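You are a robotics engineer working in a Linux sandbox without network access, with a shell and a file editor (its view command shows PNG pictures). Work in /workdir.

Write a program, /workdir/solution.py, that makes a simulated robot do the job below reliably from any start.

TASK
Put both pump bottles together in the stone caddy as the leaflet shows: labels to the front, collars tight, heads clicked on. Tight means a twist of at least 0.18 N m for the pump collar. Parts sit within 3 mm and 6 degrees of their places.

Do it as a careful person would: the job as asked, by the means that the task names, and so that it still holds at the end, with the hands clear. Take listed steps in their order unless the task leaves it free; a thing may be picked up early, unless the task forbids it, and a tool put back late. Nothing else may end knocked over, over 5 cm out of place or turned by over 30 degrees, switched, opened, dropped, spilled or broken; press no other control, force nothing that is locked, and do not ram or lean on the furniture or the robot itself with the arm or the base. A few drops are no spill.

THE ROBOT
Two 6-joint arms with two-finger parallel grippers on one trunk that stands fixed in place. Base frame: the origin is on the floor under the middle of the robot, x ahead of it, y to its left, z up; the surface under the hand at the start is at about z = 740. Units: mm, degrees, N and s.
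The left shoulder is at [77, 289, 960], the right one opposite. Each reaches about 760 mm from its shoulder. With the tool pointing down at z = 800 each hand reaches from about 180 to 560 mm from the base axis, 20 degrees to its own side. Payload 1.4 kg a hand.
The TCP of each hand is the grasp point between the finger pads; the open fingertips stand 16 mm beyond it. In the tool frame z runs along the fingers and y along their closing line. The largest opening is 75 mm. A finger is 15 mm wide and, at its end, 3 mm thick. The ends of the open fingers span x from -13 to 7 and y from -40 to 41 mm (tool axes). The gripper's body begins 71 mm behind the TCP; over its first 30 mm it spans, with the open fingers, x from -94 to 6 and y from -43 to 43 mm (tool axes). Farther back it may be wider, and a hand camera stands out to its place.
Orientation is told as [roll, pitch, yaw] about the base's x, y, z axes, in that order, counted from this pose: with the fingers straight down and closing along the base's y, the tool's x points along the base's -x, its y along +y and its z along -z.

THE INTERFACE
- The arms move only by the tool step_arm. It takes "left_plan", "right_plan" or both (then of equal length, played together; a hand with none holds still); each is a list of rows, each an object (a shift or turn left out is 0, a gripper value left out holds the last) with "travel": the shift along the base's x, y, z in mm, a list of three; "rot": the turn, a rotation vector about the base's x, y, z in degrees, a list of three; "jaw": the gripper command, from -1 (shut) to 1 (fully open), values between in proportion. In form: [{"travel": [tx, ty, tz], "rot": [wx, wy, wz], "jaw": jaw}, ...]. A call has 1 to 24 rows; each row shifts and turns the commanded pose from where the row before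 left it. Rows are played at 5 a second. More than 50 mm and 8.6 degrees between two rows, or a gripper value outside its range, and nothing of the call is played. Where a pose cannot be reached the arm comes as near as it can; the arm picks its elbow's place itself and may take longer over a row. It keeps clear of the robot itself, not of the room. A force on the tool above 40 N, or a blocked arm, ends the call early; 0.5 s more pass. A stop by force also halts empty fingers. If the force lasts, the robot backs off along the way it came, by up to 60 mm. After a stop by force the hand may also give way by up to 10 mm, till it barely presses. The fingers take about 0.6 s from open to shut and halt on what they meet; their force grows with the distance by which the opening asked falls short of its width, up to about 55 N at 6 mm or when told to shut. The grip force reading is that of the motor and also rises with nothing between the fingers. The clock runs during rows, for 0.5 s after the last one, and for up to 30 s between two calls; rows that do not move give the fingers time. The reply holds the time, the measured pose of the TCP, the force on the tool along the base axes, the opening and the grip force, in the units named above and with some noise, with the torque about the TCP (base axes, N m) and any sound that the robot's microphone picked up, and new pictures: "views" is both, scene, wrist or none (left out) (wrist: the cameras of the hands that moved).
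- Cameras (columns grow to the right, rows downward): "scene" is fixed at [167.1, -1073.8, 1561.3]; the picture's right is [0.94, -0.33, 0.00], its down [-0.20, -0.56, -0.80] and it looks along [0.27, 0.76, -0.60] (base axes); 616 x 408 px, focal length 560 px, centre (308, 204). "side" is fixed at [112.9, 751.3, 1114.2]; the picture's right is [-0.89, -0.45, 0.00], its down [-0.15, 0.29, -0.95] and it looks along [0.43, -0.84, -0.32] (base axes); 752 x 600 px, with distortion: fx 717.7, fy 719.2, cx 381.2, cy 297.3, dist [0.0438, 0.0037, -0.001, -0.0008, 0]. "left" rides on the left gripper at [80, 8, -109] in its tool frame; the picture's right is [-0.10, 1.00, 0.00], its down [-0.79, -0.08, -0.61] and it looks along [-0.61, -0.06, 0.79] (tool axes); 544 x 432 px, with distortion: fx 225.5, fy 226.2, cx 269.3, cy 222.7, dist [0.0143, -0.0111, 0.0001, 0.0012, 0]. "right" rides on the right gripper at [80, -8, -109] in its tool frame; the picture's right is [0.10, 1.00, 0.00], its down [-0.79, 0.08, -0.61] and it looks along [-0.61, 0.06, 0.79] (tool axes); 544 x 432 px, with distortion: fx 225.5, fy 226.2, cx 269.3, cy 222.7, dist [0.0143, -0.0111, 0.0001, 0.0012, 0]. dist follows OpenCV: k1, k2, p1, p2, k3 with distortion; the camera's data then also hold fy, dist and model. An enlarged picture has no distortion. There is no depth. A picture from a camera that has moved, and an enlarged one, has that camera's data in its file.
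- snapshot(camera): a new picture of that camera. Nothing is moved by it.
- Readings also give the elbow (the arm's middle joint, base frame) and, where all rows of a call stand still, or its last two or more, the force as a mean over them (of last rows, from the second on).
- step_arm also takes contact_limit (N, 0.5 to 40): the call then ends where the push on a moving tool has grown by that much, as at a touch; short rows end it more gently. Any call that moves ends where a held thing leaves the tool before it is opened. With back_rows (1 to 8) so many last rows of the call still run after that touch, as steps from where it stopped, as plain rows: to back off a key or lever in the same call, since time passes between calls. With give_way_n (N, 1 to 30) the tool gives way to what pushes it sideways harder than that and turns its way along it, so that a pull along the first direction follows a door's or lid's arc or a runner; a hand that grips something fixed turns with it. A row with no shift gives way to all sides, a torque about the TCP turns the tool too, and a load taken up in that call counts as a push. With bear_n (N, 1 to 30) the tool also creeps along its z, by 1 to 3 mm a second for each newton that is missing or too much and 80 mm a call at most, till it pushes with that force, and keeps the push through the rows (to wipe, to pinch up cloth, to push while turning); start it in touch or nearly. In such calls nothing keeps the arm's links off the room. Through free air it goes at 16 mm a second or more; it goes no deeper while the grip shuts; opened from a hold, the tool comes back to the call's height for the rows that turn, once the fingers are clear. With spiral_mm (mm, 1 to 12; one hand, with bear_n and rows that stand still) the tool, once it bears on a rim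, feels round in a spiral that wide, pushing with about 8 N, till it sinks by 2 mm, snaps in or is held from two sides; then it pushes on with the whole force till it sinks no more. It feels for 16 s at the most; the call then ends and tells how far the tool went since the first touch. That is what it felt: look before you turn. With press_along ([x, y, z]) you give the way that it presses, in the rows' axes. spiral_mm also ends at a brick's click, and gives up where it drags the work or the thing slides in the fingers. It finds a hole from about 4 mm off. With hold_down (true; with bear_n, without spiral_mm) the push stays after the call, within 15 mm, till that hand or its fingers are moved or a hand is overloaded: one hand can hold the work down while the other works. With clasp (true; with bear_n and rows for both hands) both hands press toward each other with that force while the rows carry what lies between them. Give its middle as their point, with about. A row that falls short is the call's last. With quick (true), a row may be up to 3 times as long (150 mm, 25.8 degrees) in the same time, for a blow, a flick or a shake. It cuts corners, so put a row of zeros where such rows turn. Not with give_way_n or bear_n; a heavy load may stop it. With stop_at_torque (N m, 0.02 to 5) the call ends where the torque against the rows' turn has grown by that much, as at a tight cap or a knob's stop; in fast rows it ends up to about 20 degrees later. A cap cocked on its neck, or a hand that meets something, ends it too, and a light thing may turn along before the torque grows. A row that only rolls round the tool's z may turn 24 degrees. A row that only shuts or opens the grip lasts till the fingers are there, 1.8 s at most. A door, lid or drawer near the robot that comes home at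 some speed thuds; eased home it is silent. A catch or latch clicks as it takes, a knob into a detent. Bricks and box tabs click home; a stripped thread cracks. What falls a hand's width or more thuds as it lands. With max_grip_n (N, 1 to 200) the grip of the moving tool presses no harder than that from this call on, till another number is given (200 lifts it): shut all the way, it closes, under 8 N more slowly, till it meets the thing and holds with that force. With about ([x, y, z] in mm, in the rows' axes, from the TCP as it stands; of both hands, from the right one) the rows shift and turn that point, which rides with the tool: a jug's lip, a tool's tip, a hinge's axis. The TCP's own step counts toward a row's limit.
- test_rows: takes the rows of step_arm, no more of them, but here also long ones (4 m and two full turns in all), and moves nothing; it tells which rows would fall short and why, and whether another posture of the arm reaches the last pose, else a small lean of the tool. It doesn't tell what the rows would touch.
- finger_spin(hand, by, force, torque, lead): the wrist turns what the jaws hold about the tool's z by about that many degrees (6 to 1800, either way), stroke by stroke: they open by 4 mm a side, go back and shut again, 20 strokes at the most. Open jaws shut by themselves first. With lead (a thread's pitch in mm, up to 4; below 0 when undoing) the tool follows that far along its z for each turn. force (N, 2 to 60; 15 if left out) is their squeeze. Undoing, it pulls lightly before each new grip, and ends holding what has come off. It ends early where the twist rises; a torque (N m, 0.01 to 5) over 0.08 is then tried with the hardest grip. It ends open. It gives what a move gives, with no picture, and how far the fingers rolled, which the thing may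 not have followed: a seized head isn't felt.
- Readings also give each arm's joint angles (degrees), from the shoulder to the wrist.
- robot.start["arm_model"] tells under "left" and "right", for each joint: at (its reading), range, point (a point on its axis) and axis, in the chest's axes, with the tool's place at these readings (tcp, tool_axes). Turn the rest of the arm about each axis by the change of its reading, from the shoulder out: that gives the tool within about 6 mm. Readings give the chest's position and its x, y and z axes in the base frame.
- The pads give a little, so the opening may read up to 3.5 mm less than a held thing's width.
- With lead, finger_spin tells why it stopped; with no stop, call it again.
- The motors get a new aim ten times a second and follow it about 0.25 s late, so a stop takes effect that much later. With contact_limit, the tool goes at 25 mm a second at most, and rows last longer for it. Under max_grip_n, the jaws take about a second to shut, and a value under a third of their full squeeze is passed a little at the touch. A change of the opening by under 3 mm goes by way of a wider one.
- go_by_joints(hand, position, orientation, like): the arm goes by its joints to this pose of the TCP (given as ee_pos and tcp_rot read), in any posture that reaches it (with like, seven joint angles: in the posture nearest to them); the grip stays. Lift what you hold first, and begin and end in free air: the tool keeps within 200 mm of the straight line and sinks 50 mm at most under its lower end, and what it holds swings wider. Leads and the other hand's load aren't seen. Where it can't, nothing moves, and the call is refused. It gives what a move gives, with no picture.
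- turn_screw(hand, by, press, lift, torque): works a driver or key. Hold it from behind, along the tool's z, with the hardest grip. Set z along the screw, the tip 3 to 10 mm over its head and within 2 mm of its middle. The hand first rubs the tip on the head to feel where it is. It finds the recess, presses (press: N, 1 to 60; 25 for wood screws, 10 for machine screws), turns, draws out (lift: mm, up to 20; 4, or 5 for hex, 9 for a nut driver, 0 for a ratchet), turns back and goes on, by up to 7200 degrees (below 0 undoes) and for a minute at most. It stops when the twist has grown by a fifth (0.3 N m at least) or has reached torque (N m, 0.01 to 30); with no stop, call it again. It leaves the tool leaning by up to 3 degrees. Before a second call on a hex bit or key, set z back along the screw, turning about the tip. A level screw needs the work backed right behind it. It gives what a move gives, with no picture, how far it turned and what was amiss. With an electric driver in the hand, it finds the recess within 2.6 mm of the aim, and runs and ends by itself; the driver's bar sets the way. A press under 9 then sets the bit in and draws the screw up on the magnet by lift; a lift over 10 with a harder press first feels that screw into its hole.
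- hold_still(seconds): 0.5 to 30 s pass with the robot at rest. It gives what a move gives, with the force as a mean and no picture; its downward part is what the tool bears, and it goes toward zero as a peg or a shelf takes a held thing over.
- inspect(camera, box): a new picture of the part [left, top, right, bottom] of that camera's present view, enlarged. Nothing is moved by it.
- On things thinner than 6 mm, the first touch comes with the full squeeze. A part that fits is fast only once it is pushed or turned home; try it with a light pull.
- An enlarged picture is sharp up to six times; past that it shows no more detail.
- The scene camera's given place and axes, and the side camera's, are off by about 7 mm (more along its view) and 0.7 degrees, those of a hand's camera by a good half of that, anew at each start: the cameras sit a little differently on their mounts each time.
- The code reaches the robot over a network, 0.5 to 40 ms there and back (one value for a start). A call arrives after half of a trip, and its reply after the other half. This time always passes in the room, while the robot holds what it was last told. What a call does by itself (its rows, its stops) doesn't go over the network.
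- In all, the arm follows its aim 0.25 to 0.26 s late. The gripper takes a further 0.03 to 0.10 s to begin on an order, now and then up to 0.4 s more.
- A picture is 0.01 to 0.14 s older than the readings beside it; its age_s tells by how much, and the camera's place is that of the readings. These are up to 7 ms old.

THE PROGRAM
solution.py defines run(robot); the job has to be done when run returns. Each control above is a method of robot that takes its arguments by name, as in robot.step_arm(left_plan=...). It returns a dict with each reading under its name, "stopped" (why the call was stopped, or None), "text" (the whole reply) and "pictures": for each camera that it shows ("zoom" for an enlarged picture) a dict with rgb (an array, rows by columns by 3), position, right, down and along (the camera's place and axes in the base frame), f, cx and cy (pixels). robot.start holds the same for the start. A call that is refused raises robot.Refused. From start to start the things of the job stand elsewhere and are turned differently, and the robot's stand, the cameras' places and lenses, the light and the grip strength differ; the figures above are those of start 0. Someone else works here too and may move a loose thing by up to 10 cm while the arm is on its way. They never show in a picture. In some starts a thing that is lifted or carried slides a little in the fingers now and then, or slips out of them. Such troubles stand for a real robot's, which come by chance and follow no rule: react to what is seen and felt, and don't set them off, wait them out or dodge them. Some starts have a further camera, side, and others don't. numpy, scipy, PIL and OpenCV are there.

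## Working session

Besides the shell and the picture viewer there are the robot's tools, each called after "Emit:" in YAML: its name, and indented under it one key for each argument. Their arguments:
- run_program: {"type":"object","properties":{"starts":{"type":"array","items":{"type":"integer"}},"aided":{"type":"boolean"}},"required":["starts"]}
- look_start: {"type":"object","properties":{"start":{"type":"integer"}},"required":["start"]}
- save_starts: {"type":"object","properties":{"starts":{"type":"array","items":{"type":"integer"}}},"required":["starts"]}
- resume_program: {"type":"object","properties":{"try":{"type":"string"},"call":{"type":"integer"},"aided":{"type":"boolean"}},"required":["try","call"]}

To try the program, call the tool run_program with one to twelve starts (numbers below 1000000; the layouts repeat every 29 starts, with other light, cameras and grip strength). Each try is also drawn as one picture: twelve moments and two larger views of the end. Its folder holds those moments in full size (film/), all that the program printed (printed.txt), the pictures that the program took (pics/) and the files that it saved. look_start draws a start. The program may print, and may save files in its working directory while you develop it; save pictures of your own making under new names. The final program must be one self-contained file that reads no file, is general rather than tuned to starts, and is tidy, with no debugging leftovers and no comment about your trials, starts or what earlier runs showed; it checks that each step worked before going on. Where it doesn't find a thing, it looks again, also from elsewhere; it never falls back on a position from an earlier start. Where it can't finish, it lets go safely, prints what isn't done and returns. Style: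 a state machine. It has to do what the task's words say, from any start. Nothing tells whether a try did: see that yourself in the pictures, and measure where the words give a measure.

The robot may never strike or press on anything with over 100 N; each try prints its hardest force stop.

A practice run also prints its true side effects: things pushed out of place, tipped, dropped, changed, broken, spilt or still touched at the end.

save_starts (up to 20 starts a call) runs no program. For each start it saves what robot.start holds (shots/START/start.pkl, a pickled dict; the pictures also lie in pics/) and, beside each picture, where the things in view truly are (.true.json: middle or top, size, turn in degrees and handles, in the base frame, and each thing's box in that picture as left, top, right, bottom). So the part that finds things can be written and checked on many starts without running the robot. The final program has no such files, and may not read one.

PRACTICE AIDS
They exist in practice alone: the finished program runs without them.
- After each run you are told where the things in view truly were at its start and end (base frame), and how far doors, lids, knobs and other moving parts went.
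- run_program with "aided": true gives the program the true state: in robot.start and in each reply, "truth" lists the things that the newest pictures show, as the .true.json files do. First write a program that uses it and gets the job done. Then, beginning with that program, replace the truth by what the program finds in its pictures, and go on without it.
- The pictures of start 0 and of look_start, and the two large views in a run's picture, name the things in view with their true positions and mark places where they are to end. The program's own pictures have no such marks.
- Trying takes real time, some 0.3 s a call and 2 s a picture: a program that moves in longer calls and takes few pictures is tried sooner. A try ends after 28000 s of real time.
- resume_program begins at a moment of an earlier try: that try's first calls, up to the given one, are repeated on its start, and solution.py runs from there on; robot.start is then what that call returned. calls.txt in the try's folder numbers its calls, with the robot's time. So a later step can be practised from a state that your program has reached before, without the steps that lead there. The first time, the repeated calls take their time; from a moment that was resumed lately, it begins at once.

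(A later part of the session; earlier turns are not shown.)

View /workdir/runs/065_start580028/film.png

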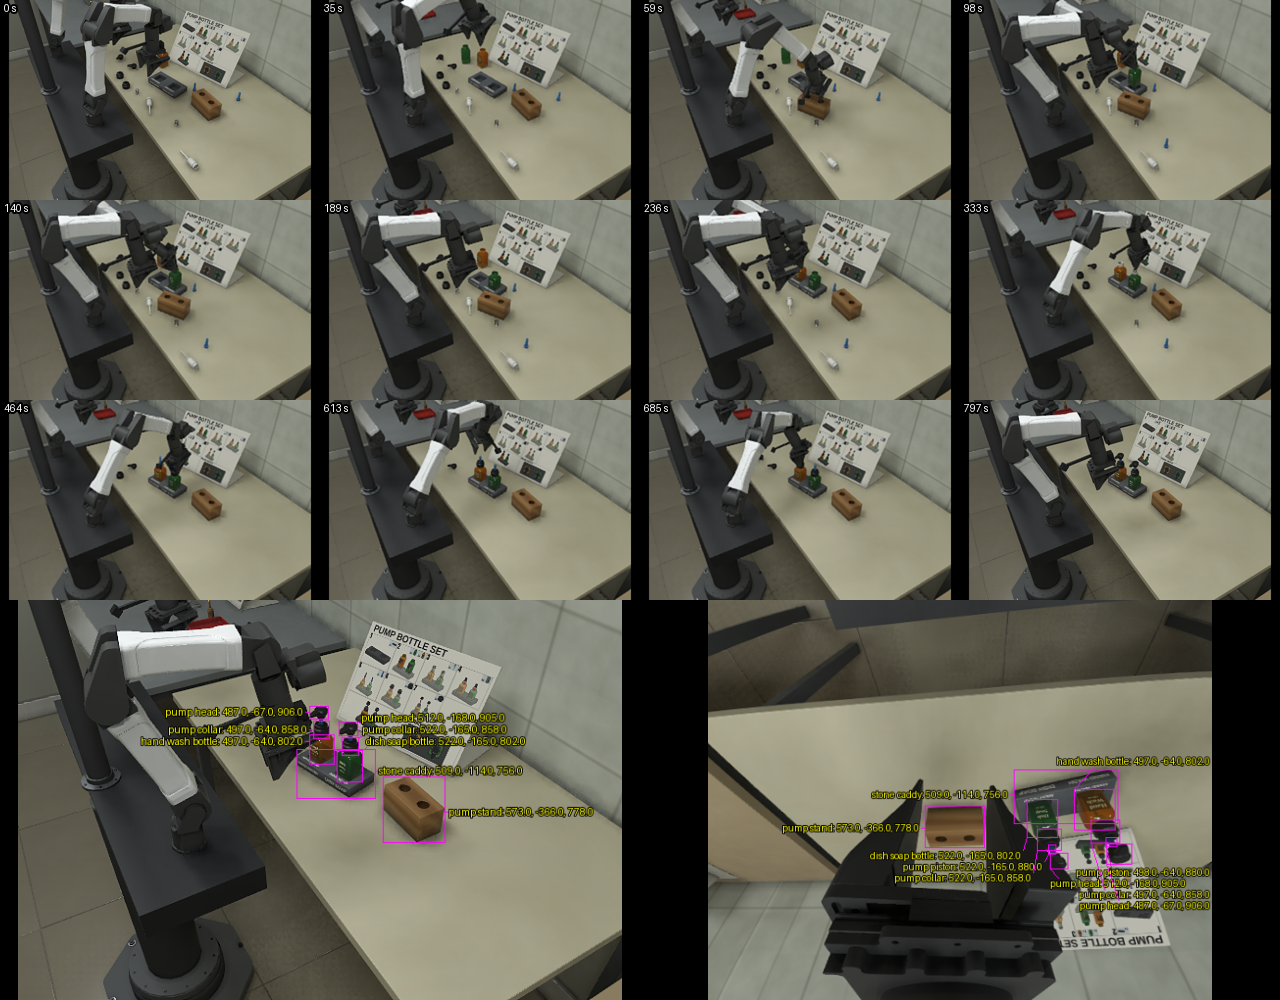

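Emit:
run_program:
  starts: [580020,580022,580023,580025,580026,870001,870004,870006,870010,870018,870021,870027]

```text
start 580020: the program ran to its end; ended at 712 s after 578 calls; force stops 0; side effects: none; picture: runs/066_start580020/film.png
truly, at the start (base frame, mm): stone caddy middle [417.0, -187.0, 756.0], turned -1.0 degrees; hand wash bottle middle [676.0, 36.0, 794.0], turned -84.0 degrees; pump barrel middle [493.0, 34.0, 752.0], turned 35.0 degrees; pump spring middle [531.0, -104.0, 753.0], turned 158.0 degrees; pump piston middle [645.0, -285.0, 764.0], turned 91.0 degrees; dish soap bottle middle [595.0, 112.0, 794.0], turned -93.0 degrees; pump barrel middle [615.0, -163.0, 752.0], turned 62.0 degrees; pump spring middle [395.0, -6.0, 753.0], turned -121.0 degrees; pump piston middle [314.0, -272.0, 764.0], turned -79.0 degrees; pump collar middle [338.0, 31.0, 755.0], turned -72.0 degrees; pump head middle [506.0, 137.0, 752.0], turned -20.0 degrees; pump collar middle [338.0, 101.0, 755.0], turned -76.0 degrees; pump head middle [443.0, 278.0, 752.0], turned -124.0 degrees; pump stand middle [572.0, -365.0, 778.0], turned -90.0 degrees
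truly, at the end (base frame, mm): stone caddy middle [417.0, -187.0, 756.0], turned -1.0 degrees; hand wash bottle middle [364.0, -186.0, 802.0], turned -3.0 degrees; pump barrel middle [469.0, -188.0, 815.0], turned 48.0 degrees; pump spring middle [469.0, -188.0, 843.0], turned 168.0 degrees; pump piston middle [365.0, -185.0, 880.0], turned 96.0 degrees; dish soap bottle middle [469.0, -188.0, 802.0], turned -2.0 degrees; pump barrel middle [365.0, -185.0, 815.0], turned 57.0 degrees; pump spring middle [365.0, -185.0, 843.0], turned -83.0 degrees; pump piston middle [469.0, -187.0, 880.0], turned -36.0 degrees; pump collar middle [469.0, -188.0, 858.0], turned -25.0 degrees; pump head middle [469.0, -198.0, 906.0], turned -1.0 degrees; pump collar middle [364.0, -186.0, 858.0], turned -141.0 degrees; pump head middle [364.0, -196.0, 906.0], turned -2.0 degrees; pump stand middle [572.0, -365.0, 778.0], turned -90.0 degrees
Both pump bottles are put together.

start 580022: the program ran to its end; ended at 706 s after 588 calls; force stops 0; side effects: none; picture: runs/066_start580022/film.png
truly, at the start (base frame, mm): stone caddy middle [440.0, -28.0, 756.0], turned -74.0 degrees; hand wash bottle middle [471.0, 157.0, 794.0], turned -108.0 degrees; pump barrel middle [403.0, -241.0, 752.0], turned 7.0 degrees; pump spring middle [412.0, -351.0, 753.0], turned -4.0 degrees; pump piston middle [377.0, -458.0, 764.0], turned 43.0 degrees; dish soap bottle middle [498.0, 265.0, 794.0], turned -109.0 degrees; pump barrel middle [293.0, -46.0, 752.0], turned 36.0 degrees; pump spring middle [342.0, -385.0, 753.0], turned 158.0 degrees; pump piston middle [448.0, -225.0, 764.0], turned 168.0 degrees; pump collar middle [370.0, 165.0, 755.0], turned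 -102.0 degrees; pump head middle [298.0, 257.0, 752.0], turned -100.0 degrees; pump collar middle [306.0, 196.0, 755.0], turned 87.0 degrees; pump head middle [414.0, 284.0, 752.0], turned 24.0 degrees; pump stand middle [522.0, -265.0, 778.0], turned -90.0 degrees
truly, at the end (base frame, mm): stone caddy middle [440.0, -28.0, 756.0], turned -74.0 degrees; hand wash bottle middle [425.0, 22.0, 802.0], turned -76.0 degrees; pump barrel middle [454.0, -78.0, 815.0], turned 54.0 degrees; pump spring middle [454.0, -79.0, 843.0], turned 57.0 degrees; pump piston middle [455.0, -78.0, 880.0], turned 38.0 degrees; dish soap bottle middle [454.0, -78.0, 802.0], turned -76.0 degrees; pump barrel middle [425.0, 23.0, 815.0], turned 20.0 degrees; pump spring middle [425.0, 23.0, 843.0], turned -48.0 degrees; pump piston middle [426.0, 23.0, 880.0], turned -146.0 degrees; pump collar middle [454.0, -78.0, 858.0], turned 178.0 degrees; pump head middle [415.0, 20.0, 906.0], turned -74.0 degrees; pump collar middle [425.0, 22.0, 858.0], turned 39.0 degrees; pump head middle [444.0, -81.0, 906.0], turned -74.0 degrees; pump stand middle [522.0, -265.0, 778.0], turned -90.0 degrees
Setback in grasp: the right arm was stopped: stopped in row 4 (right hand): the held thing left the tool; the commanded pose is now the measured one.
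Both pump bottles are put together.

start 580023: the program ran to its end; ended at 747 s after 603 calls; force stops 0; side effects: none; picture: runs/066_start580023/film.png
truly, at the start (base frame, mm): stone caddy middle [542.0, 5.0, 756.0], turned -81.0 degrees; hand wash bottle middle [631.0, 173.0, 794.0], turned -62.0 degrees; pump barrel middle [355.0, -136.0, 753.0], turned -99.0 degrees; pump spring middle [405.0, 119.0, 753.0], turned -109.0 degrees; pump piston middle [474.0, -417.0, 764.0], turned -36.0 degrees; dish soap bottle middle [734.0, 226.0, 794.0], turned -65.0 degrees; pump barrel middle [409.0, -24.0, 752.0], turned -60.0 degrees; pump spring middle [436.0, 73.0, 753.0], turned -49.0 degrees; pump piston middle [476.0, -238.0, 764.0], turned -27.0 degrees; pump collar middle [516.0, 199.0, 755.0], turned -47.0 degrees; pump head middle [585.0, 305.0, 752.0], turned -70.0 degrees; pump collar middle [412.0, 216.0, 755.0], turned -72.0 degrees; pump head middle [451.0, 395.0, 752.0], turned 89.0 degrees; pump stand middle [622.0, -215.0, 778.0], turned -90.0 degrees
truly, at the end (base frame, mm): stone caddy middle [542.0, 5.0, 756.0], turned -81.0 degrees; hand wash bottle middle [535.0, 56.0, 802.0], turned -82.0 degrees; pump barrel middle [535.0, 55.0, 815.0], turned -14.0 degrees; pump spring middle [535.0, 55.0, 843.0], turned -173.0 degrees; pump piston middle [550.0, -48.0, 880.0], turned -54.0 degrees; dish soap bottle middle [550.0, -47.0, 802.0], turned -81.0 degrees; pump barrel middle [550.0, -48.0, 815.0], turned 26.0 degrees; pump spring middle [550.0, -48.0, 843.0], turned -17.0 degrees; pump piston middle [535.0, 56.0, 880.0], turned -90.0 degrees; pump collar middle [535.0, 56.0, 858.0], turned -78.0 degrees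; pump head middle [540.0, -49.0, 906.0], turned -81.0 degrees; pump collar middle [550.0, -47.0, 858.0], turned -166.0 degrees; pump head middle [524.0, 54.0, 906.0], turned -81.0 degrees
Both pump bottles are put together.

start 580025: the program ran to its end; ended at 767 s after 604 calls; force stops 0; side effects: none; picture: runs/066_start580025/film.png
truly, at the start (base frame, mm): stone caddy middle [528.0, -166.0, 756.0], turned 42.0 degrees; hand wash bottle middle [651.0, 52.0, 794.0], turned 73.0 degrees; pump barrel middle [324.0, -343.0, 752.0], turned 6.0 degrees; pump spring middle [404.0, -20.0, 753.0], turned 127.0 degrees; pump piston middle [389.0, -137.0, 764.0], turned -44.0 degrees; dish soap bottle middle [476.0, 32.0, 794.0], turned -77.0 degrees; pump barrel middle [409.0, -442.0, 752.0], turned -25.0 degrees; pump spring middle [652.0, -342.0, 753.0], turned -26.0 degrees; pump piston middle [388.0, -304.0, 764.0], turned -83.0 degrees; pump collar middle [346.0, -4.0, 755.0], turned -66.0 degrees; pump head middle [360.0, 178.0, 752.0], turned -80.0 degrees; pump collar middle [322.0, 75.0, 755.0], turned -103.0 degrees; pump head middle [469.0, 271.0, 752.0], turned -108.0 degrees; pump stand middle [572.0, -365.0, 778.0], turned -90.0 degrees
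truly, at the end (base frame, mm): stone caddy middle [528.0, -166.0, 756.0], turned 42.0 degrees; hand wash bottle middle [490.0, -201.0, 802.0], turned 40.0 degrees; pump barrel middle [489.0, -201.0, 815.0], turned 40.0 degrees; pump spring middle [488.0, -202.0, 843.0], turned -26.0 degrees; pump piston middle [568.0, -132.0, 880.0], turned -84.0 degrees; dish soap bottle middle [567.0, -132.0, 802.0], turned 41.0 degrees; pump barrel middle [568.0, -132.0, 815.0], turned 60.0 degrees; pump spring middle [568.0, -132.0, 843.0], turned -20.0 degrees; pump piston middle [490.0, -201.0, 880.0], turned -105.0 degrees; pump collar middle [490.0, -201.0, 858.0], turned -10.0 degrees; pump head middle [496.0, -209.0, 906.0], turned 41.0 degrees; pump collar middle [567.0, -132.0, 858.0], turned -72.0 degrees; pump head middle [574.0, -140.0, 906.0], turned 41.0 degrees; pump stand middle [572.0, -365.0, 778.0], turned -90.0 degrees
Both pump bottles are put together.

start 580026: the program ran to its end; ended at 710 s after 566 calls; force stops 0; side effects: none; picture: runs/066_start580026/film.png
truly, at the start (base frame, mm): stone caddy middle [462.0, 8.0, 756.0], turned -80.0 degrees; hand wash bottle middle [608.0, 123.0, 794.0], turned -111.0 degrees; pump barrel middle [389.0, -190.0, 752.0], turned -138.0 degrees; pump spring middle [462.0, -244.0, 753.0], turned 149.0 degrees; pump piston middle [507.0, -158.0, 764.0], turned -43.0 degrees; dish soap bottle middle [527.0, 345.0, 794.0], turned -124.0 degrees; pump barrel middle [576.0, -73.0, 752.0], turned 178.0 degrees; pump spring middle [654.0, -293.0, 753.0], turned -133.0 degrees; pump piston middle [518.0, -366.0, 764.0], turned -75.0 degrees; pump collar middle [336.0, 132.0, 755.0],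 turned -121.0 degrees; pump head middle [372.0, 344.0, 752.0], turned -90.0 degrees; pump collar middle [383.0, 226.0, 755.0], turned -116.0 degrees; pump head middle [496.0, 435.0, 752.0], turned -63.0 degrees; pump stand middle [572.0, -215.0, 778.0], turned -90.0 degrees
truly, at the end (base frame, mm): stone caddy middle [462.0, 8.0, 756.0], turned -80.0 degrees; hand wash bottle middle [453.0, 59.0, 802.0], turned -81.0 degrees; pump barrel middle [471.0, -44.0, 815.0], turned 60.0 degrees; pump spring middle [470.0, -44.0, 843.0], turned -144.0 degrees; pump piston middle [453.0, 58.0, 880.0], turned -26.0 degrees; dish soap bottle middle [471.0, -44.0, 802.0], turned -81.0 degrees; pump barrel middle [453.0, 59.0, 815.0], turned -4.0 degrees; pump spring middle [452.0, 58.0, 843.0], turned -126.0 degrees; pump piston middle [471.0, -44.0, 880.0], turned -22.0 degrees; pump collar middle [471.0, -44.0, 858.0], turned -114.0 degrees; pump head middle [443.0, 57.0, 906.0], turned -80.0 degrees; pump collar middle [453.0, 59.0, 858.0], turned -157.0 degrees; pump head middle [461.0, -46.0, 906.0], turned -80.0 degrees; pump stand middle [572.0, -215.0, 778.0], turned -90.0 degrees
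Both pump bottles are put together.

start 870001: the program ran to its end; ended at 812 s after 673 calls; force stops 0; side effects: none; picture: runs/066_start870001/film.png
truly, at the start (base frame, mm): stone caddy middle [570.0, -203.0, 756.0], turned -25.0 degrees; hand wash bottle middle [532.0, 21.0, 794.0], turned -113.0 degrees; pump barrel middle [714.0, -546.0, 752.0], turned 27.0 degrees; pump spring middle [499.0, -538.0, 753.0], turned 172.0 degrees; pump piston middle [401.0, -444.0, 764.0], turned -16.0 degrees; dish soap bottle middle [558.0, 150.0, 794.0], turned -90.0 degrees; pump barrel middle [394.0, -223.0, 752.0], turned -24.0 degrees; pump spring middle [397.0, -572.0, 753.0], turned -63.0 degrees; pump piston middle [567.0, -642.0, 764.0], turned 4.0 degrees; pump collar middle [416.0, -25.0, 755.0], turned -73.0 degrees; pump head middle [453.0, 141.0, 752.0], turned -102.0 degrees; pump collar middle [454.0, 72.0, 755.0], turned -74.0 degrees; pump head middle [562.0, 219.0, 752.0], turned -74.0 degrees; pump stand middle [622.0, -415.0, 778.0], turned -90.0 degrees
truly, at the end (base frame, mm): stone caddy middle [570.0, -203.0, 756.0], turned -25.0 degrees; hand wash bottle middle [523.0, -181.0, 802.0], turned -26.0 degrees; pump barrel middle [523.0, -181.0, 815.0], turned 46.0 degrees; pump spring middle [523.0, -180.0, 843.0], turned -25.0 degrees; pump piston middle [618.0, -224.0, 880.0], turned -50.0 degrees; dish soap bottle middle [618.0, -225.0, 802.0], turned -25.0 degrees; pump barrel middle [618.0, -224.0, 815.0], turned 60.0 degrees; pump spring middle [618.0, -224.0, 843.0], turned 83.0 degrees; pump piston middle [523.0, -181.0, 880.0], turned -15.0 degrees; pump collar middle [523.0, -181.0, 858.0], turned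 -32.0 degrees; pump head middle [518.0, -190.0, 905.0], turned -26.0 degrees; pump collar middle [618.0, -225.0, 858.0], turned -70.0 degrees; pump head middle [613.0, -235.0, 905.0], turned -22.0 degrees
Both pump bottles are put together.

start 870004: the program ran to its end; ended at 1079 s after 901 calls; force stops 0; side effects: none; picture: runs/066_start870004/film.png
truly, at the start (base frame, mm): stone caddy middle [581.0, 34.0, 756.0], turned 9.0 degrees; hand wash bottle middle [604.0, 161.0, 794.0], turned -51.0 degrees; pump barrel middle [346.0, -279.0, 753.0], turned -69.0 degrees; pump spring middle [446.0, -7.0, 753.0], turned 123.0 degrees; pump piston middle [569.0, -389.0, 764.0], turned -22.0 degrees; dish soap bottle middle [664.0, 295.0, 794.0], turned -113.0 degrees; pump barrel middle [574.0, -148.0, 752.0], turned -34.0 degrees; pump spring middle [398.0, 11.0, 753.0], turned 81.0 degrees; pump piston middle [414.0, -152.0, 764.0], turned -177.0 degrees; pump collar middle [488.0, 213.0, 755.0], turned 12.0 degrees; pump head middle [546.0, 296.0, 752.0], turned -126.0 degrees; pump collar middle [407.0, 152.0, 755.0], turned -14.0 degrees; pump head middle [425.0, 356.0, 752.0], turned -111.0 degrees; pump stand middle [622.0, -215.0, 778.0], turned -90.0 degrees
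truly, at the end (base frame, mm): stone caddy middle [581.0, 34.0, 756.0], turned 9.0 degrees; hand wash bottle middle [530.0, 26.0, 802.0], turned 8.0 degrees; pump barrel middle [632.0, 42.0, 815.0], turned 118.0 degrees; pump piston middle [530.0, 26.0, 880.0], turned -40.0 degrees; dish soap bottle middle [632.0, 42.0, 802.0], turned 9.0 degrees; pump barrel middle [529.0, 26.0, 815.0], turned 108.0 degrees; pump piston middle [632.0, 42.0, 880.0], turned -105.0 degrees; pump collar middle [530.0, 26.0, 858.0], turned -82.0 degrees; pump head middle [634.0, 32.0, 906.0], turned 10.0 degrees; pump collar middle [632.0, 42.0, 858.0], turned -145.0 degrees; pump head middle [531.0, 15.0, 906.0], turned 9.0 degrees
Setback in insert: the collar does not go in.
Setback in insert: the collar does not go in.
Setback in insert: the collar does not go in.
Both pump bottles are put together.

start 870006: the program ran to its end; ended at 769 s after 645 calls; force stops 0; side effects: none; picture: runs/066_start870006/film.png
truly, at the start (base frame, mm): stone caddy middle [490.0, -134.0, 756.0], turned -170.0 degrees; hand wash bottle middle [502.0, 54.0, 794.0], turned 103.0 degrees; pump barrel middle [791.0, -299.0, 752.0], turned 52.0 degrees; pump spring middle [519.0, -447.0, 753.0], turned -13.0 degrees; pump piston middle [414.0, -443.0, 764.0], turned -76.0 degrees; dish soap bottle middle [733.0, 151.0, 794.0], turned -107.0 degrees; pump barrel middle [417.0, -517.0, 751.0], turned 29.0 degrees; pump spring middle [404.0, 8.0, 753.0], turned 42.0 degrees; pump piston middle [655.0, -102.0, 764.0], turned 11.0 degrees; pump collar middle [431.0, 62.0, 755.0], turned 14.0 degrees; pump head middle [590.0, 248.0, 752.0], turned -66.0 degrees; pump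 collar middle [522.0, 160.0, 755.0], turned -95.0 degrees; pump head middle [385.0, 243.0, 752.0], turned -106.0 degrees; pump stand middle [622.0, -315.0, 778.0], turned -90.0 degrees
truly, at the end (base frame, mm): stone caddy middle [490.0, -134.0, 756.0], turned -170.0 degrees; hand wash bottle middle [541.0, -125.0, 802.0], turned -170.0 degrees; pump barrel middle [439.0, -143.0, 815.0], turned 5.0 degrees; pump spring middle [539.0, -126.0, 843.0], turned 14.0 degrees; pump piston middle [541.0, -125.0, 880.0], turned -4.0 degrees; dish soap bottle middle [439.0, -143.0, 802.0], turned -172.0 degrees; pump barrel middle [541.0, -125.0, 815.0], turned 58.0 degrees; pump spring middle [439.0, -144.0, 843.0], turned 47.0 degrees; pump piston middle [439.0, -143.0, 880.0], turned -85.0 degrees; pump collar middle [541.0, -125.0, 858.0], turned 22.0 degrees; pump head middle [539.0, -115.0, 906.0], turned -170.0 degrees; pump collar middle [439.0, -143.0, 858.0], turned 174.0 degrees; pump head middle [437.0, -133.0, 906.0], turned -172.0 degrees; pump stand middle [618.0, -316.0, 778.0], turned -90.0 degrees
Setback in approach: the spring is not where it was.
Both pump bottles are put together.

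start 870010: the program ran to its end; ended at 885 s after 720 calls; force stops 0; side effects: none; picture: runs/066_start870010/film.png
truly, at the start (base frame, mm): stone caddy middle [575.0, 15.0, 756.0], turned -134.0 degrees; hand wash bottle middle [565.0, 234.0, 794.0], turned -48.0 degrees; pump barrel middle [455.0, -316.0, 752.0], turned 52.0 degrees; pump spring middle [704.0, -122.0, 753.0], turned -64.0 degrees; pump piston middle [401.0, -193.0, 764.0], turned -54.0 degrees; dish soap bottle middle [676.0, 285.0, 794.0], turned 69.0 degrees; pump barrel middle [472.0, -191.0, 752.0], turned 24.0 degrees; pump spring middle [357.0, -348.0, 753.0], turned -28.0 degrees; pump piston middle [414.0, -90.0, 764.0], turned 71.0 degrees; pump collar middle [406.0, 48.0, 755.0], turned 27.0 degrees; pump head middle [453.0, 324.0, 752.0], turned -7.0 degrees; pump collar middle [424.0, 156.0, 755.0], turned -61.0 degrees; pump head middle [588.0, 327.0, 752.0], turned 133.0 degrees
truly, at the end (base frame, mm): stone caddy middle [575.0, 15.0, 756.0], turned -134.0 degrees; hand wash bottle middle [611.0, 52.0, 802.0], turned -134.0 degrees; pump barrel middle [539.0, -23.0, 815.0], turned 67.0 degrees; pump spring middle [612.0, 53.0, 843.0], turned 10.0 degrees; pump piston middle [539.0, -23.0, 880.0], turned -102.0 degrees; dish soap bottle middle [539.0, -23.0, 802.0], turned -134.0 degrees; pump barrel middle [611.0, 52.0, 815.0], turned 106.0 degrees; pump spring middle [540.0, -22.0, 843.0], turned 75.0 degrees; pump piston middle [611.0, 52.0, 880.0], turned 133.0 degrees; pump collar middle [539.0, -23.0, 858.0], turned 4.0 degrees; pump head middle [603.0, 59.0, 906.0], turned -133.0 degrees; pump collar middle [611.0, 52.0, 858.0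], turned -102.0 degrees; pump head middle [531.0, -16.0, 905.0], turned -132.0 degrees
Setback in insert: the barrel is not seen where it should be.
Both pump bottles are put together.

start 870018: the program ran to its end; ended at 835 s after 688 calls; force stops 0; side effects: none; picture: runs/066_start870018/film.png
truly, at the start (base frame, mm): stone caddy middle [600.0, -12.0, 756.0], turned -94.0 degrees; hand wash bottle middle [760.0, 59.0, 794.0], turned -57.0 degrees; pump barrel middle [544.0, -216.0, 752.0], turned 69.0 degrees; pump spring middle [471.0, -97.0, 753.0], turned 173.0 degrees; pump piston middle [710.0, -97.0, 764.0], turned -151.0 degrees; dish soap bottle middle [663.0, 255.0, 794.0], turned -114.0 degrees; pump barrel middle [554.0, -405.0, 752.0], turned 179.0 degrees; pump spring middle [757.0, -319.0, 753.0], turned 158.0 degrees; pump piston middle [416.0, -138.0, 764.0], turned -106.0 degrees; pump collar middle [436.0, -25.0, 755.0], turned -12.0 degrees; pump head middle [555.0, 262.0, 752.0], turned -110.0 degrees; pump collar middle [494.0, 179.0, 755.0], turned 24.0 degrees; pump head middle [445.0, 314.0, 752.0], turned -59.0 degrees; pump stand middle [672.0, -265.0, 778.0], turned -90.0 degrees
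truly, at the end (base frame, mm): stone caddy middle [600.0, -12.0, 756.0], turned -94.0 degrees; hand wash bottle middle [603.0, 39.0, 802.0], turned -94.0 degrees; pump barrel middle [597.0, -64.0, 815.0], turned 85.0 degrees; pump spring middle [604.0, 38.0, 843.0], turned -136.0 degrees; pump piston middle [597.0, -64.0, 880.0], turned 136.0 degrees; dish soap bottle middle [596.0, -64.0, 802.0], turned -94.0 degrees; pump barrel middle [603.0, 39.0, 815.0], turned 140.0 degrees; pump spring middle [597.0, -63.0, 843.0], turned -88.0 degrees; pump piston middle [604.0, 39.0, 880.0], turned -25.0 degrees; pump collar middle [603.0, 39.0, 858.0], turned -29.0 degrees; pump head middle [586.0, -63.0, 905.0], turned -96.0 degrees; pump collar middle [596.0, -64.0, 858.0], turned -31.0 degrees; pump head middle [593.0, 40.0, 906.0], turned -93.0 degrees
Both pump bottles are put together.

start 870021: the program ran to its end; ended at 742 s after 609 calls; force stops 0; side effects: none; picture: runs/066_start870021/film.png
truly, at the start (base frame, mm): stone caddy middle [440.0, -98.0, 756.0], turned -13.0 degrees; hand wash bottle middle [483.0, 143.0, 794.0], turned -23.0 degrees; pump barrel middle [667.0, -86.0, 752.0], turned -140.0 degrees; pump spring middle [384.0, -246.0, 753.0], turned -135.0 degrees; pump piston middle [443.0, -248.0, 764.0], turned -131.0 degrees; dish soap bottle middle [589.0, 122.0, 794.0], turned -133.0 degrees; pump barrel middle [408.0, -379.0, 752.0], turned -167.0 degrees; pump spring middle [338.0, -256.0, 753.0], turned -129.0 degrees; pump piston middle [686.0, -215.0, 764.0], turned -64.0 degrees; pump collar middle [321.0, 45.0, 755.0], turned -75.0 degrees; pump head middle [475.0, 220.0, 752.0], turned -73.0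 degrees; pump collar middle [360.0, 167.0, 755.0], turned -92.0 degrees; pump head middle [357.0, 297.0, 752.0], turned -94.0 degrees; pump stand middle [572.0, -315.0, 778.0], turned -90.0 degrees
truly, at the end (base frame, mm): stone caddy middle [440.0, -98.0, 756.0], turned -13.0 degrees; hand wash bottle middle [390.0, -86.0, 802.0], turned -13.0 degrees; pump barrel middle [390.0, -86.0, 815.0], turned 95.0 degrees; pump spring middle [390.0, -85.0, 843.0], turned -159.0 degrees; pump piston middle [492.0, -109.0, 880.0], turned -147.0 degrees; dish soap bottle middle [491.0, -110.0, 802.0], turned -15.0 degrees; pump barrel middle [491.0, -109.0, 815.0], turned 51.0 degrees; pump spring middle [492.0, -110.0, 843.0], turned 134.0 degrees; pump piston middle [390.0, -86.0, 880.0], turned -77.0 degrees; pump collar middle [491.0, -110.0, 858.0], turned -59.0 degrees; pump head middle [387.0, -96.0, 906.0], turned -14.0 degrees; pump collar middle [390.0, -86.0, 858.0], turned -118.0 degrees; pump head middle [489.0, -119.0, 906.0], turned -14.0 degrees; pump stand middle [572.0, -315.0, 778.0], turned -90.0 degrees
Both pump bottles are put together.

start 870027: the program ran to its end; ended at 857 s after 685 calls; force stops 0; side effects: none; picture: runs/066_start870027/film.png
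truly, at the start (base frame, mm): stone caddy middle [468.0, -22.0, 756.0], turned 90.0 degrees; hand wash bottle middle [591.0, 236.0, 794.0], turned -80.0 degrees; pump barrel middle [674.0, -185.0, 752.0], turned 134.0 degrees; pump spring middle [459.0, -156.0, 753.0], turned -171.0 degrees; pump piston middle [572.0, 19.0, 764.0], turned 31.0 degrees; dish soap bottle middle [701.0, 224.0, 794.0], turned -90.0 degrees; pump barrel middle [509.0, -451.0, 752.0], turned -118.0 degrees; pump spring middle [326.0, -303.0, 753.0], turned 80.0 degrees; pump piston middle [653.0, -311.0, 764.0], turned 162.0 degrees; pump collar middle [477.0, 189.0, 755.0], turned -112.0 degrees; pump head middle [390.0, 295.0, 752.0], turned -80.0 degrees; pump collar middle [361.0, 151.0, 755.0], turned -75.0 degrees; pump head middle [421.0, 424.0, 752.0], turned 3.0 degrees; pump stand middle [572.0, -215.0, 778.0], turned -90.0 degrees
truly, at the end (base frame, mm): stone caddy middle [468.0, -22.0, 756.0], turned 90.0 degrees; hand wash bottle middle [468.0, -74.0, 802.0], turned 89.0 degrees; pump barrel middle [468.0, -74.0, 815.0], turned 89.0 degrees; pump spring middle [468.0, 32.0, 843.0], turned -152.0 degrees; pump piston middle [467.0, 31.0, 880.0], turned 85.0 degrees; dish soap bottle middle [467.0, 30.0, 802.0], turned 89.0 degrees; pump barrel middle [467.0, 31.0, 815.0], turned 61.0 degrees; pump spring middle [467.0, -74.0, 843.0], turned 6.0 degrees; pump piston middle [469.0, -74.0, 880.0], turned -139.0 degrees; pump collar middle [467.0, 30.0, 858.0], turned 109.0 degrees; pump head middle [479.0, -74.0, 906.0], turned 90.0 degrees; pump collar middle [468.0, -74.0, 858.0], turned -36.0 degrees; pump head middle [478.0, 31.0, 906.0], turned 91.0 degrees;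 pump stand middle [571.0, -216.0, 778.0], turned -90.0 degrees
Setback in grasp: the right arm was stopped: stopped in row 4 (right hand): the held thing left the tool; the commanded pose is now the measured one.
Both pump bottles are put together.
```

View /workdir/runs/066_start870004/film.png

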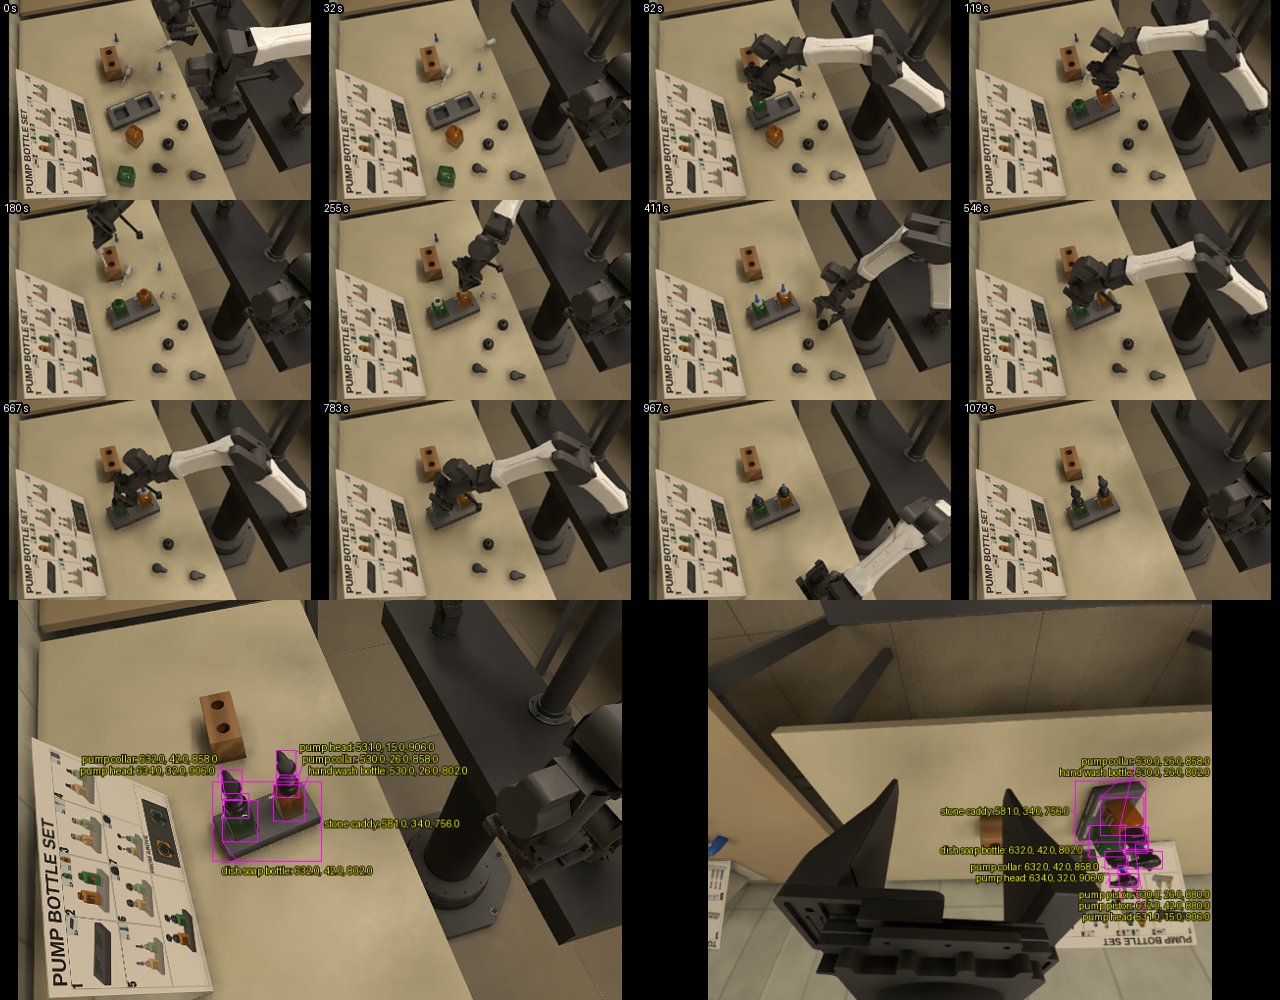

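```bash
cd /workdir; for r in 066_start580022 066_start870027 064_start580027 066_start870004 066_start870010; do echo == $r; ls runs/$r; ls runs/$r/pics | wc -l; grep -n -i "left the tool\|thud" runs/$r/calls.txt | cut -c1-260 | head; done; sed -n 1,6p runs/066_start870004/calls.txt | cut -c1-300
```

```text
== 066_start580022
calls.txt
film
film.png
pics
printed.txt
solution.py
448
== 066_start870027
calls.txt
film
film.png
pics
printed.txt
solution.py
510
== 064_start580027
calls.txt
film
film.png
pics
printed.txt
solution.py
532
== 066_start870004
calls.txt
film
film.png
pics
printed.txt
solution.py
664
== 066_start870010
calls.txt
film
film.png
pics
printed.txt
solution.py
532
1 1.4 s step_arm
2 3.4 s step_arm
3 3.4 s snapshot
4 3.4 s snapshot
5 8.4 s inspect
6 9.2 s inspect
```

View /workdir/runs/066_start580022/film.png

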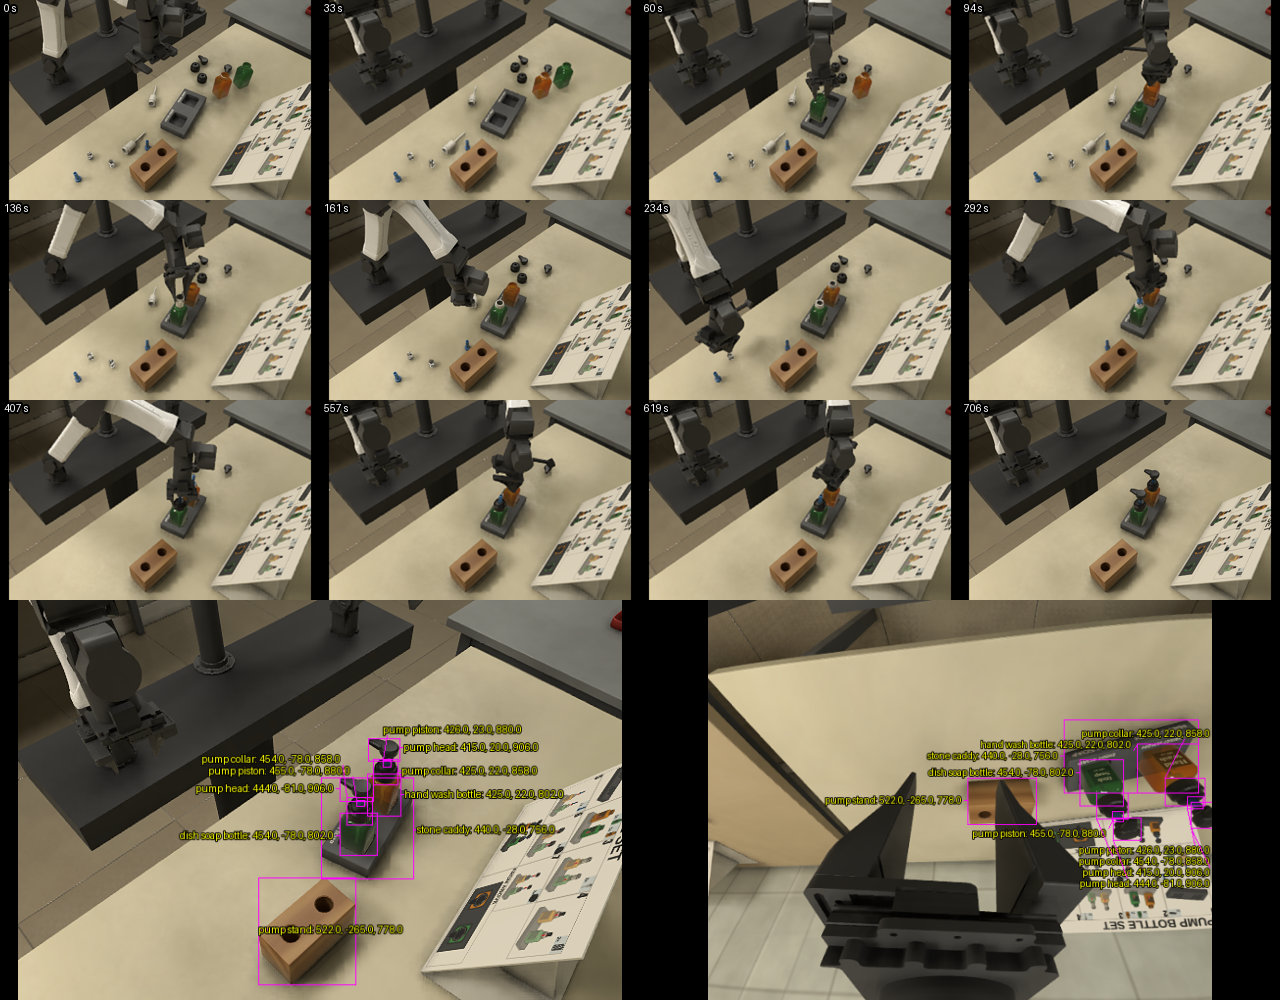

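View /workdir/runs/066_start870027/film.png

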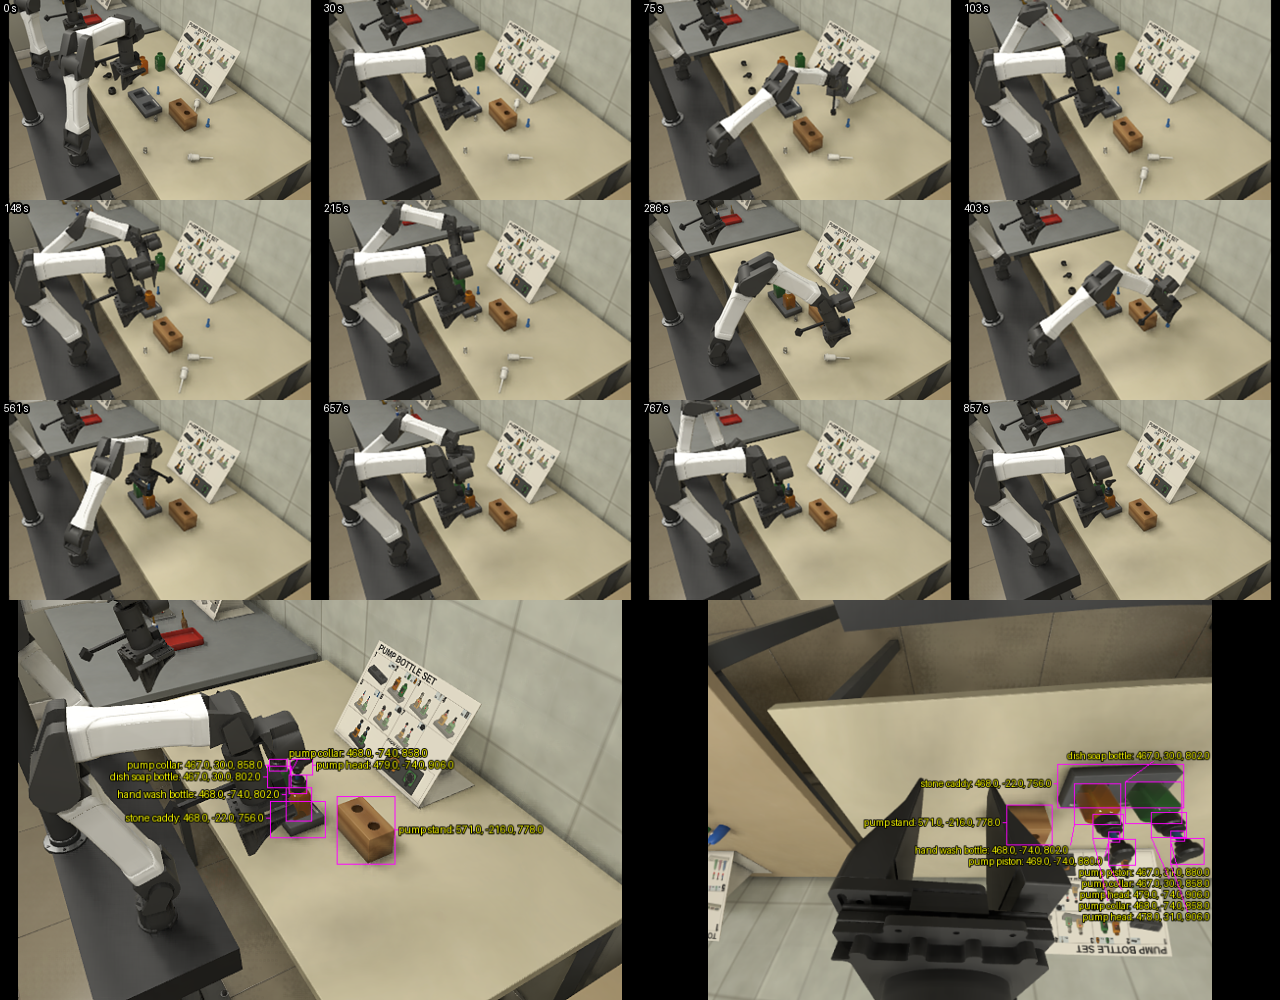

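```bash
cd /workdir; cmp solution.py runs/066_start870027/solution.py && cmp solution.py runs/064_start580000/solution.py && echo "same file as tested"; grep -n -i -E "truth|open\(|pickle|imwrite|\.save\(|debug|todo|start [0-9]|trial|layout" solution.py; echo ---; grep -n -E "^import|^from|print\(" solution.py; echo ---; sed -n 1,30p solution.py; cat runs/06[456]_*/printed.txt | sort | uniq -c | sort -rn | cut -c1-170
```

```text
same file as tested
1298:    def open(self, arm, gap):
2335:        self.rig.open(arm, hold.width + 0.85 * hold.room)
2501:            self.rig.open(arm, hold.width + hold.room)
2700:            self.rig.open(arm, hold.width + hold.room)
2751:            self.rig.open(arm, arm.gap + 12)
---
9:import contextlib
10:import copy
11:import functools
12:import itertools
13:import math
14:from collections import Counter, namedtuple
16:import cv2
17:import numpy as np
18:from scipy.sparse.csgraph import dijkstra
19:from scipy.spatial import ConvexHull
20:from scipy.spatial.transform import Rotation
2269:                print(f"Setback in {state.__name__}: {setback}.")
2793:        print("Not done: " + "; ".join(undone) + "." if undone else "Both pump bottles are put together.")
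---
"""Assembles the two pump bottles in the stone caddy, step by step as the leaflet shows.

The outlines of the things are fitted to enlarged pictures. A Kalman filter gathers these fits
into one belief about the things, the cameras and the errors of both arms; all moves are planned
in that belief. The job itself is the state machine at the end of the file.

Units are mm, degrees, N and s. A pose is a 4x4 matrix in the robot's base frame.
"""
import contextlib
import copy
import functools
import itertools
import math
from collections import Counter, namedtuple

import cv2
import numpy as np
from scipy.sparse.csgraph import dijkstra
from scipy.spatial import ConvexHull
from scipy.spatial.transform import Rotation

cv2.setNumThreads(1)

# ---------------------------------------------------------------------------- geometry

X, Y, Z = range(3)
UP = np.array([0.0, 0.0, 1.0])
DEG = math.pi / 180
TABLE = 740.0
norm = np.linalg.norm
     36 Both pump bottles are put together.
      3 Setback in insert: the collar does not go in.
      3 Setback in approach: the collar is not where it was.
      2 Setback in grasp: the right arm was stopped: stopped in row 4 (right hand): the held thing left the tool; the commanded pose is now the measured one.
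      2 Setback in approach: the spring is not where it was.
      2 Setback in approach: the head is not where it was.
      1 Setback in insert: the green does not go in.
      1 Setback in insert: the barrel is not seen where it should be.
      1 Setback in carry: the right arm was stopped: stopped in row 11 (right hand): the held thing left the tool; the commanded pose is now the measured one.
```

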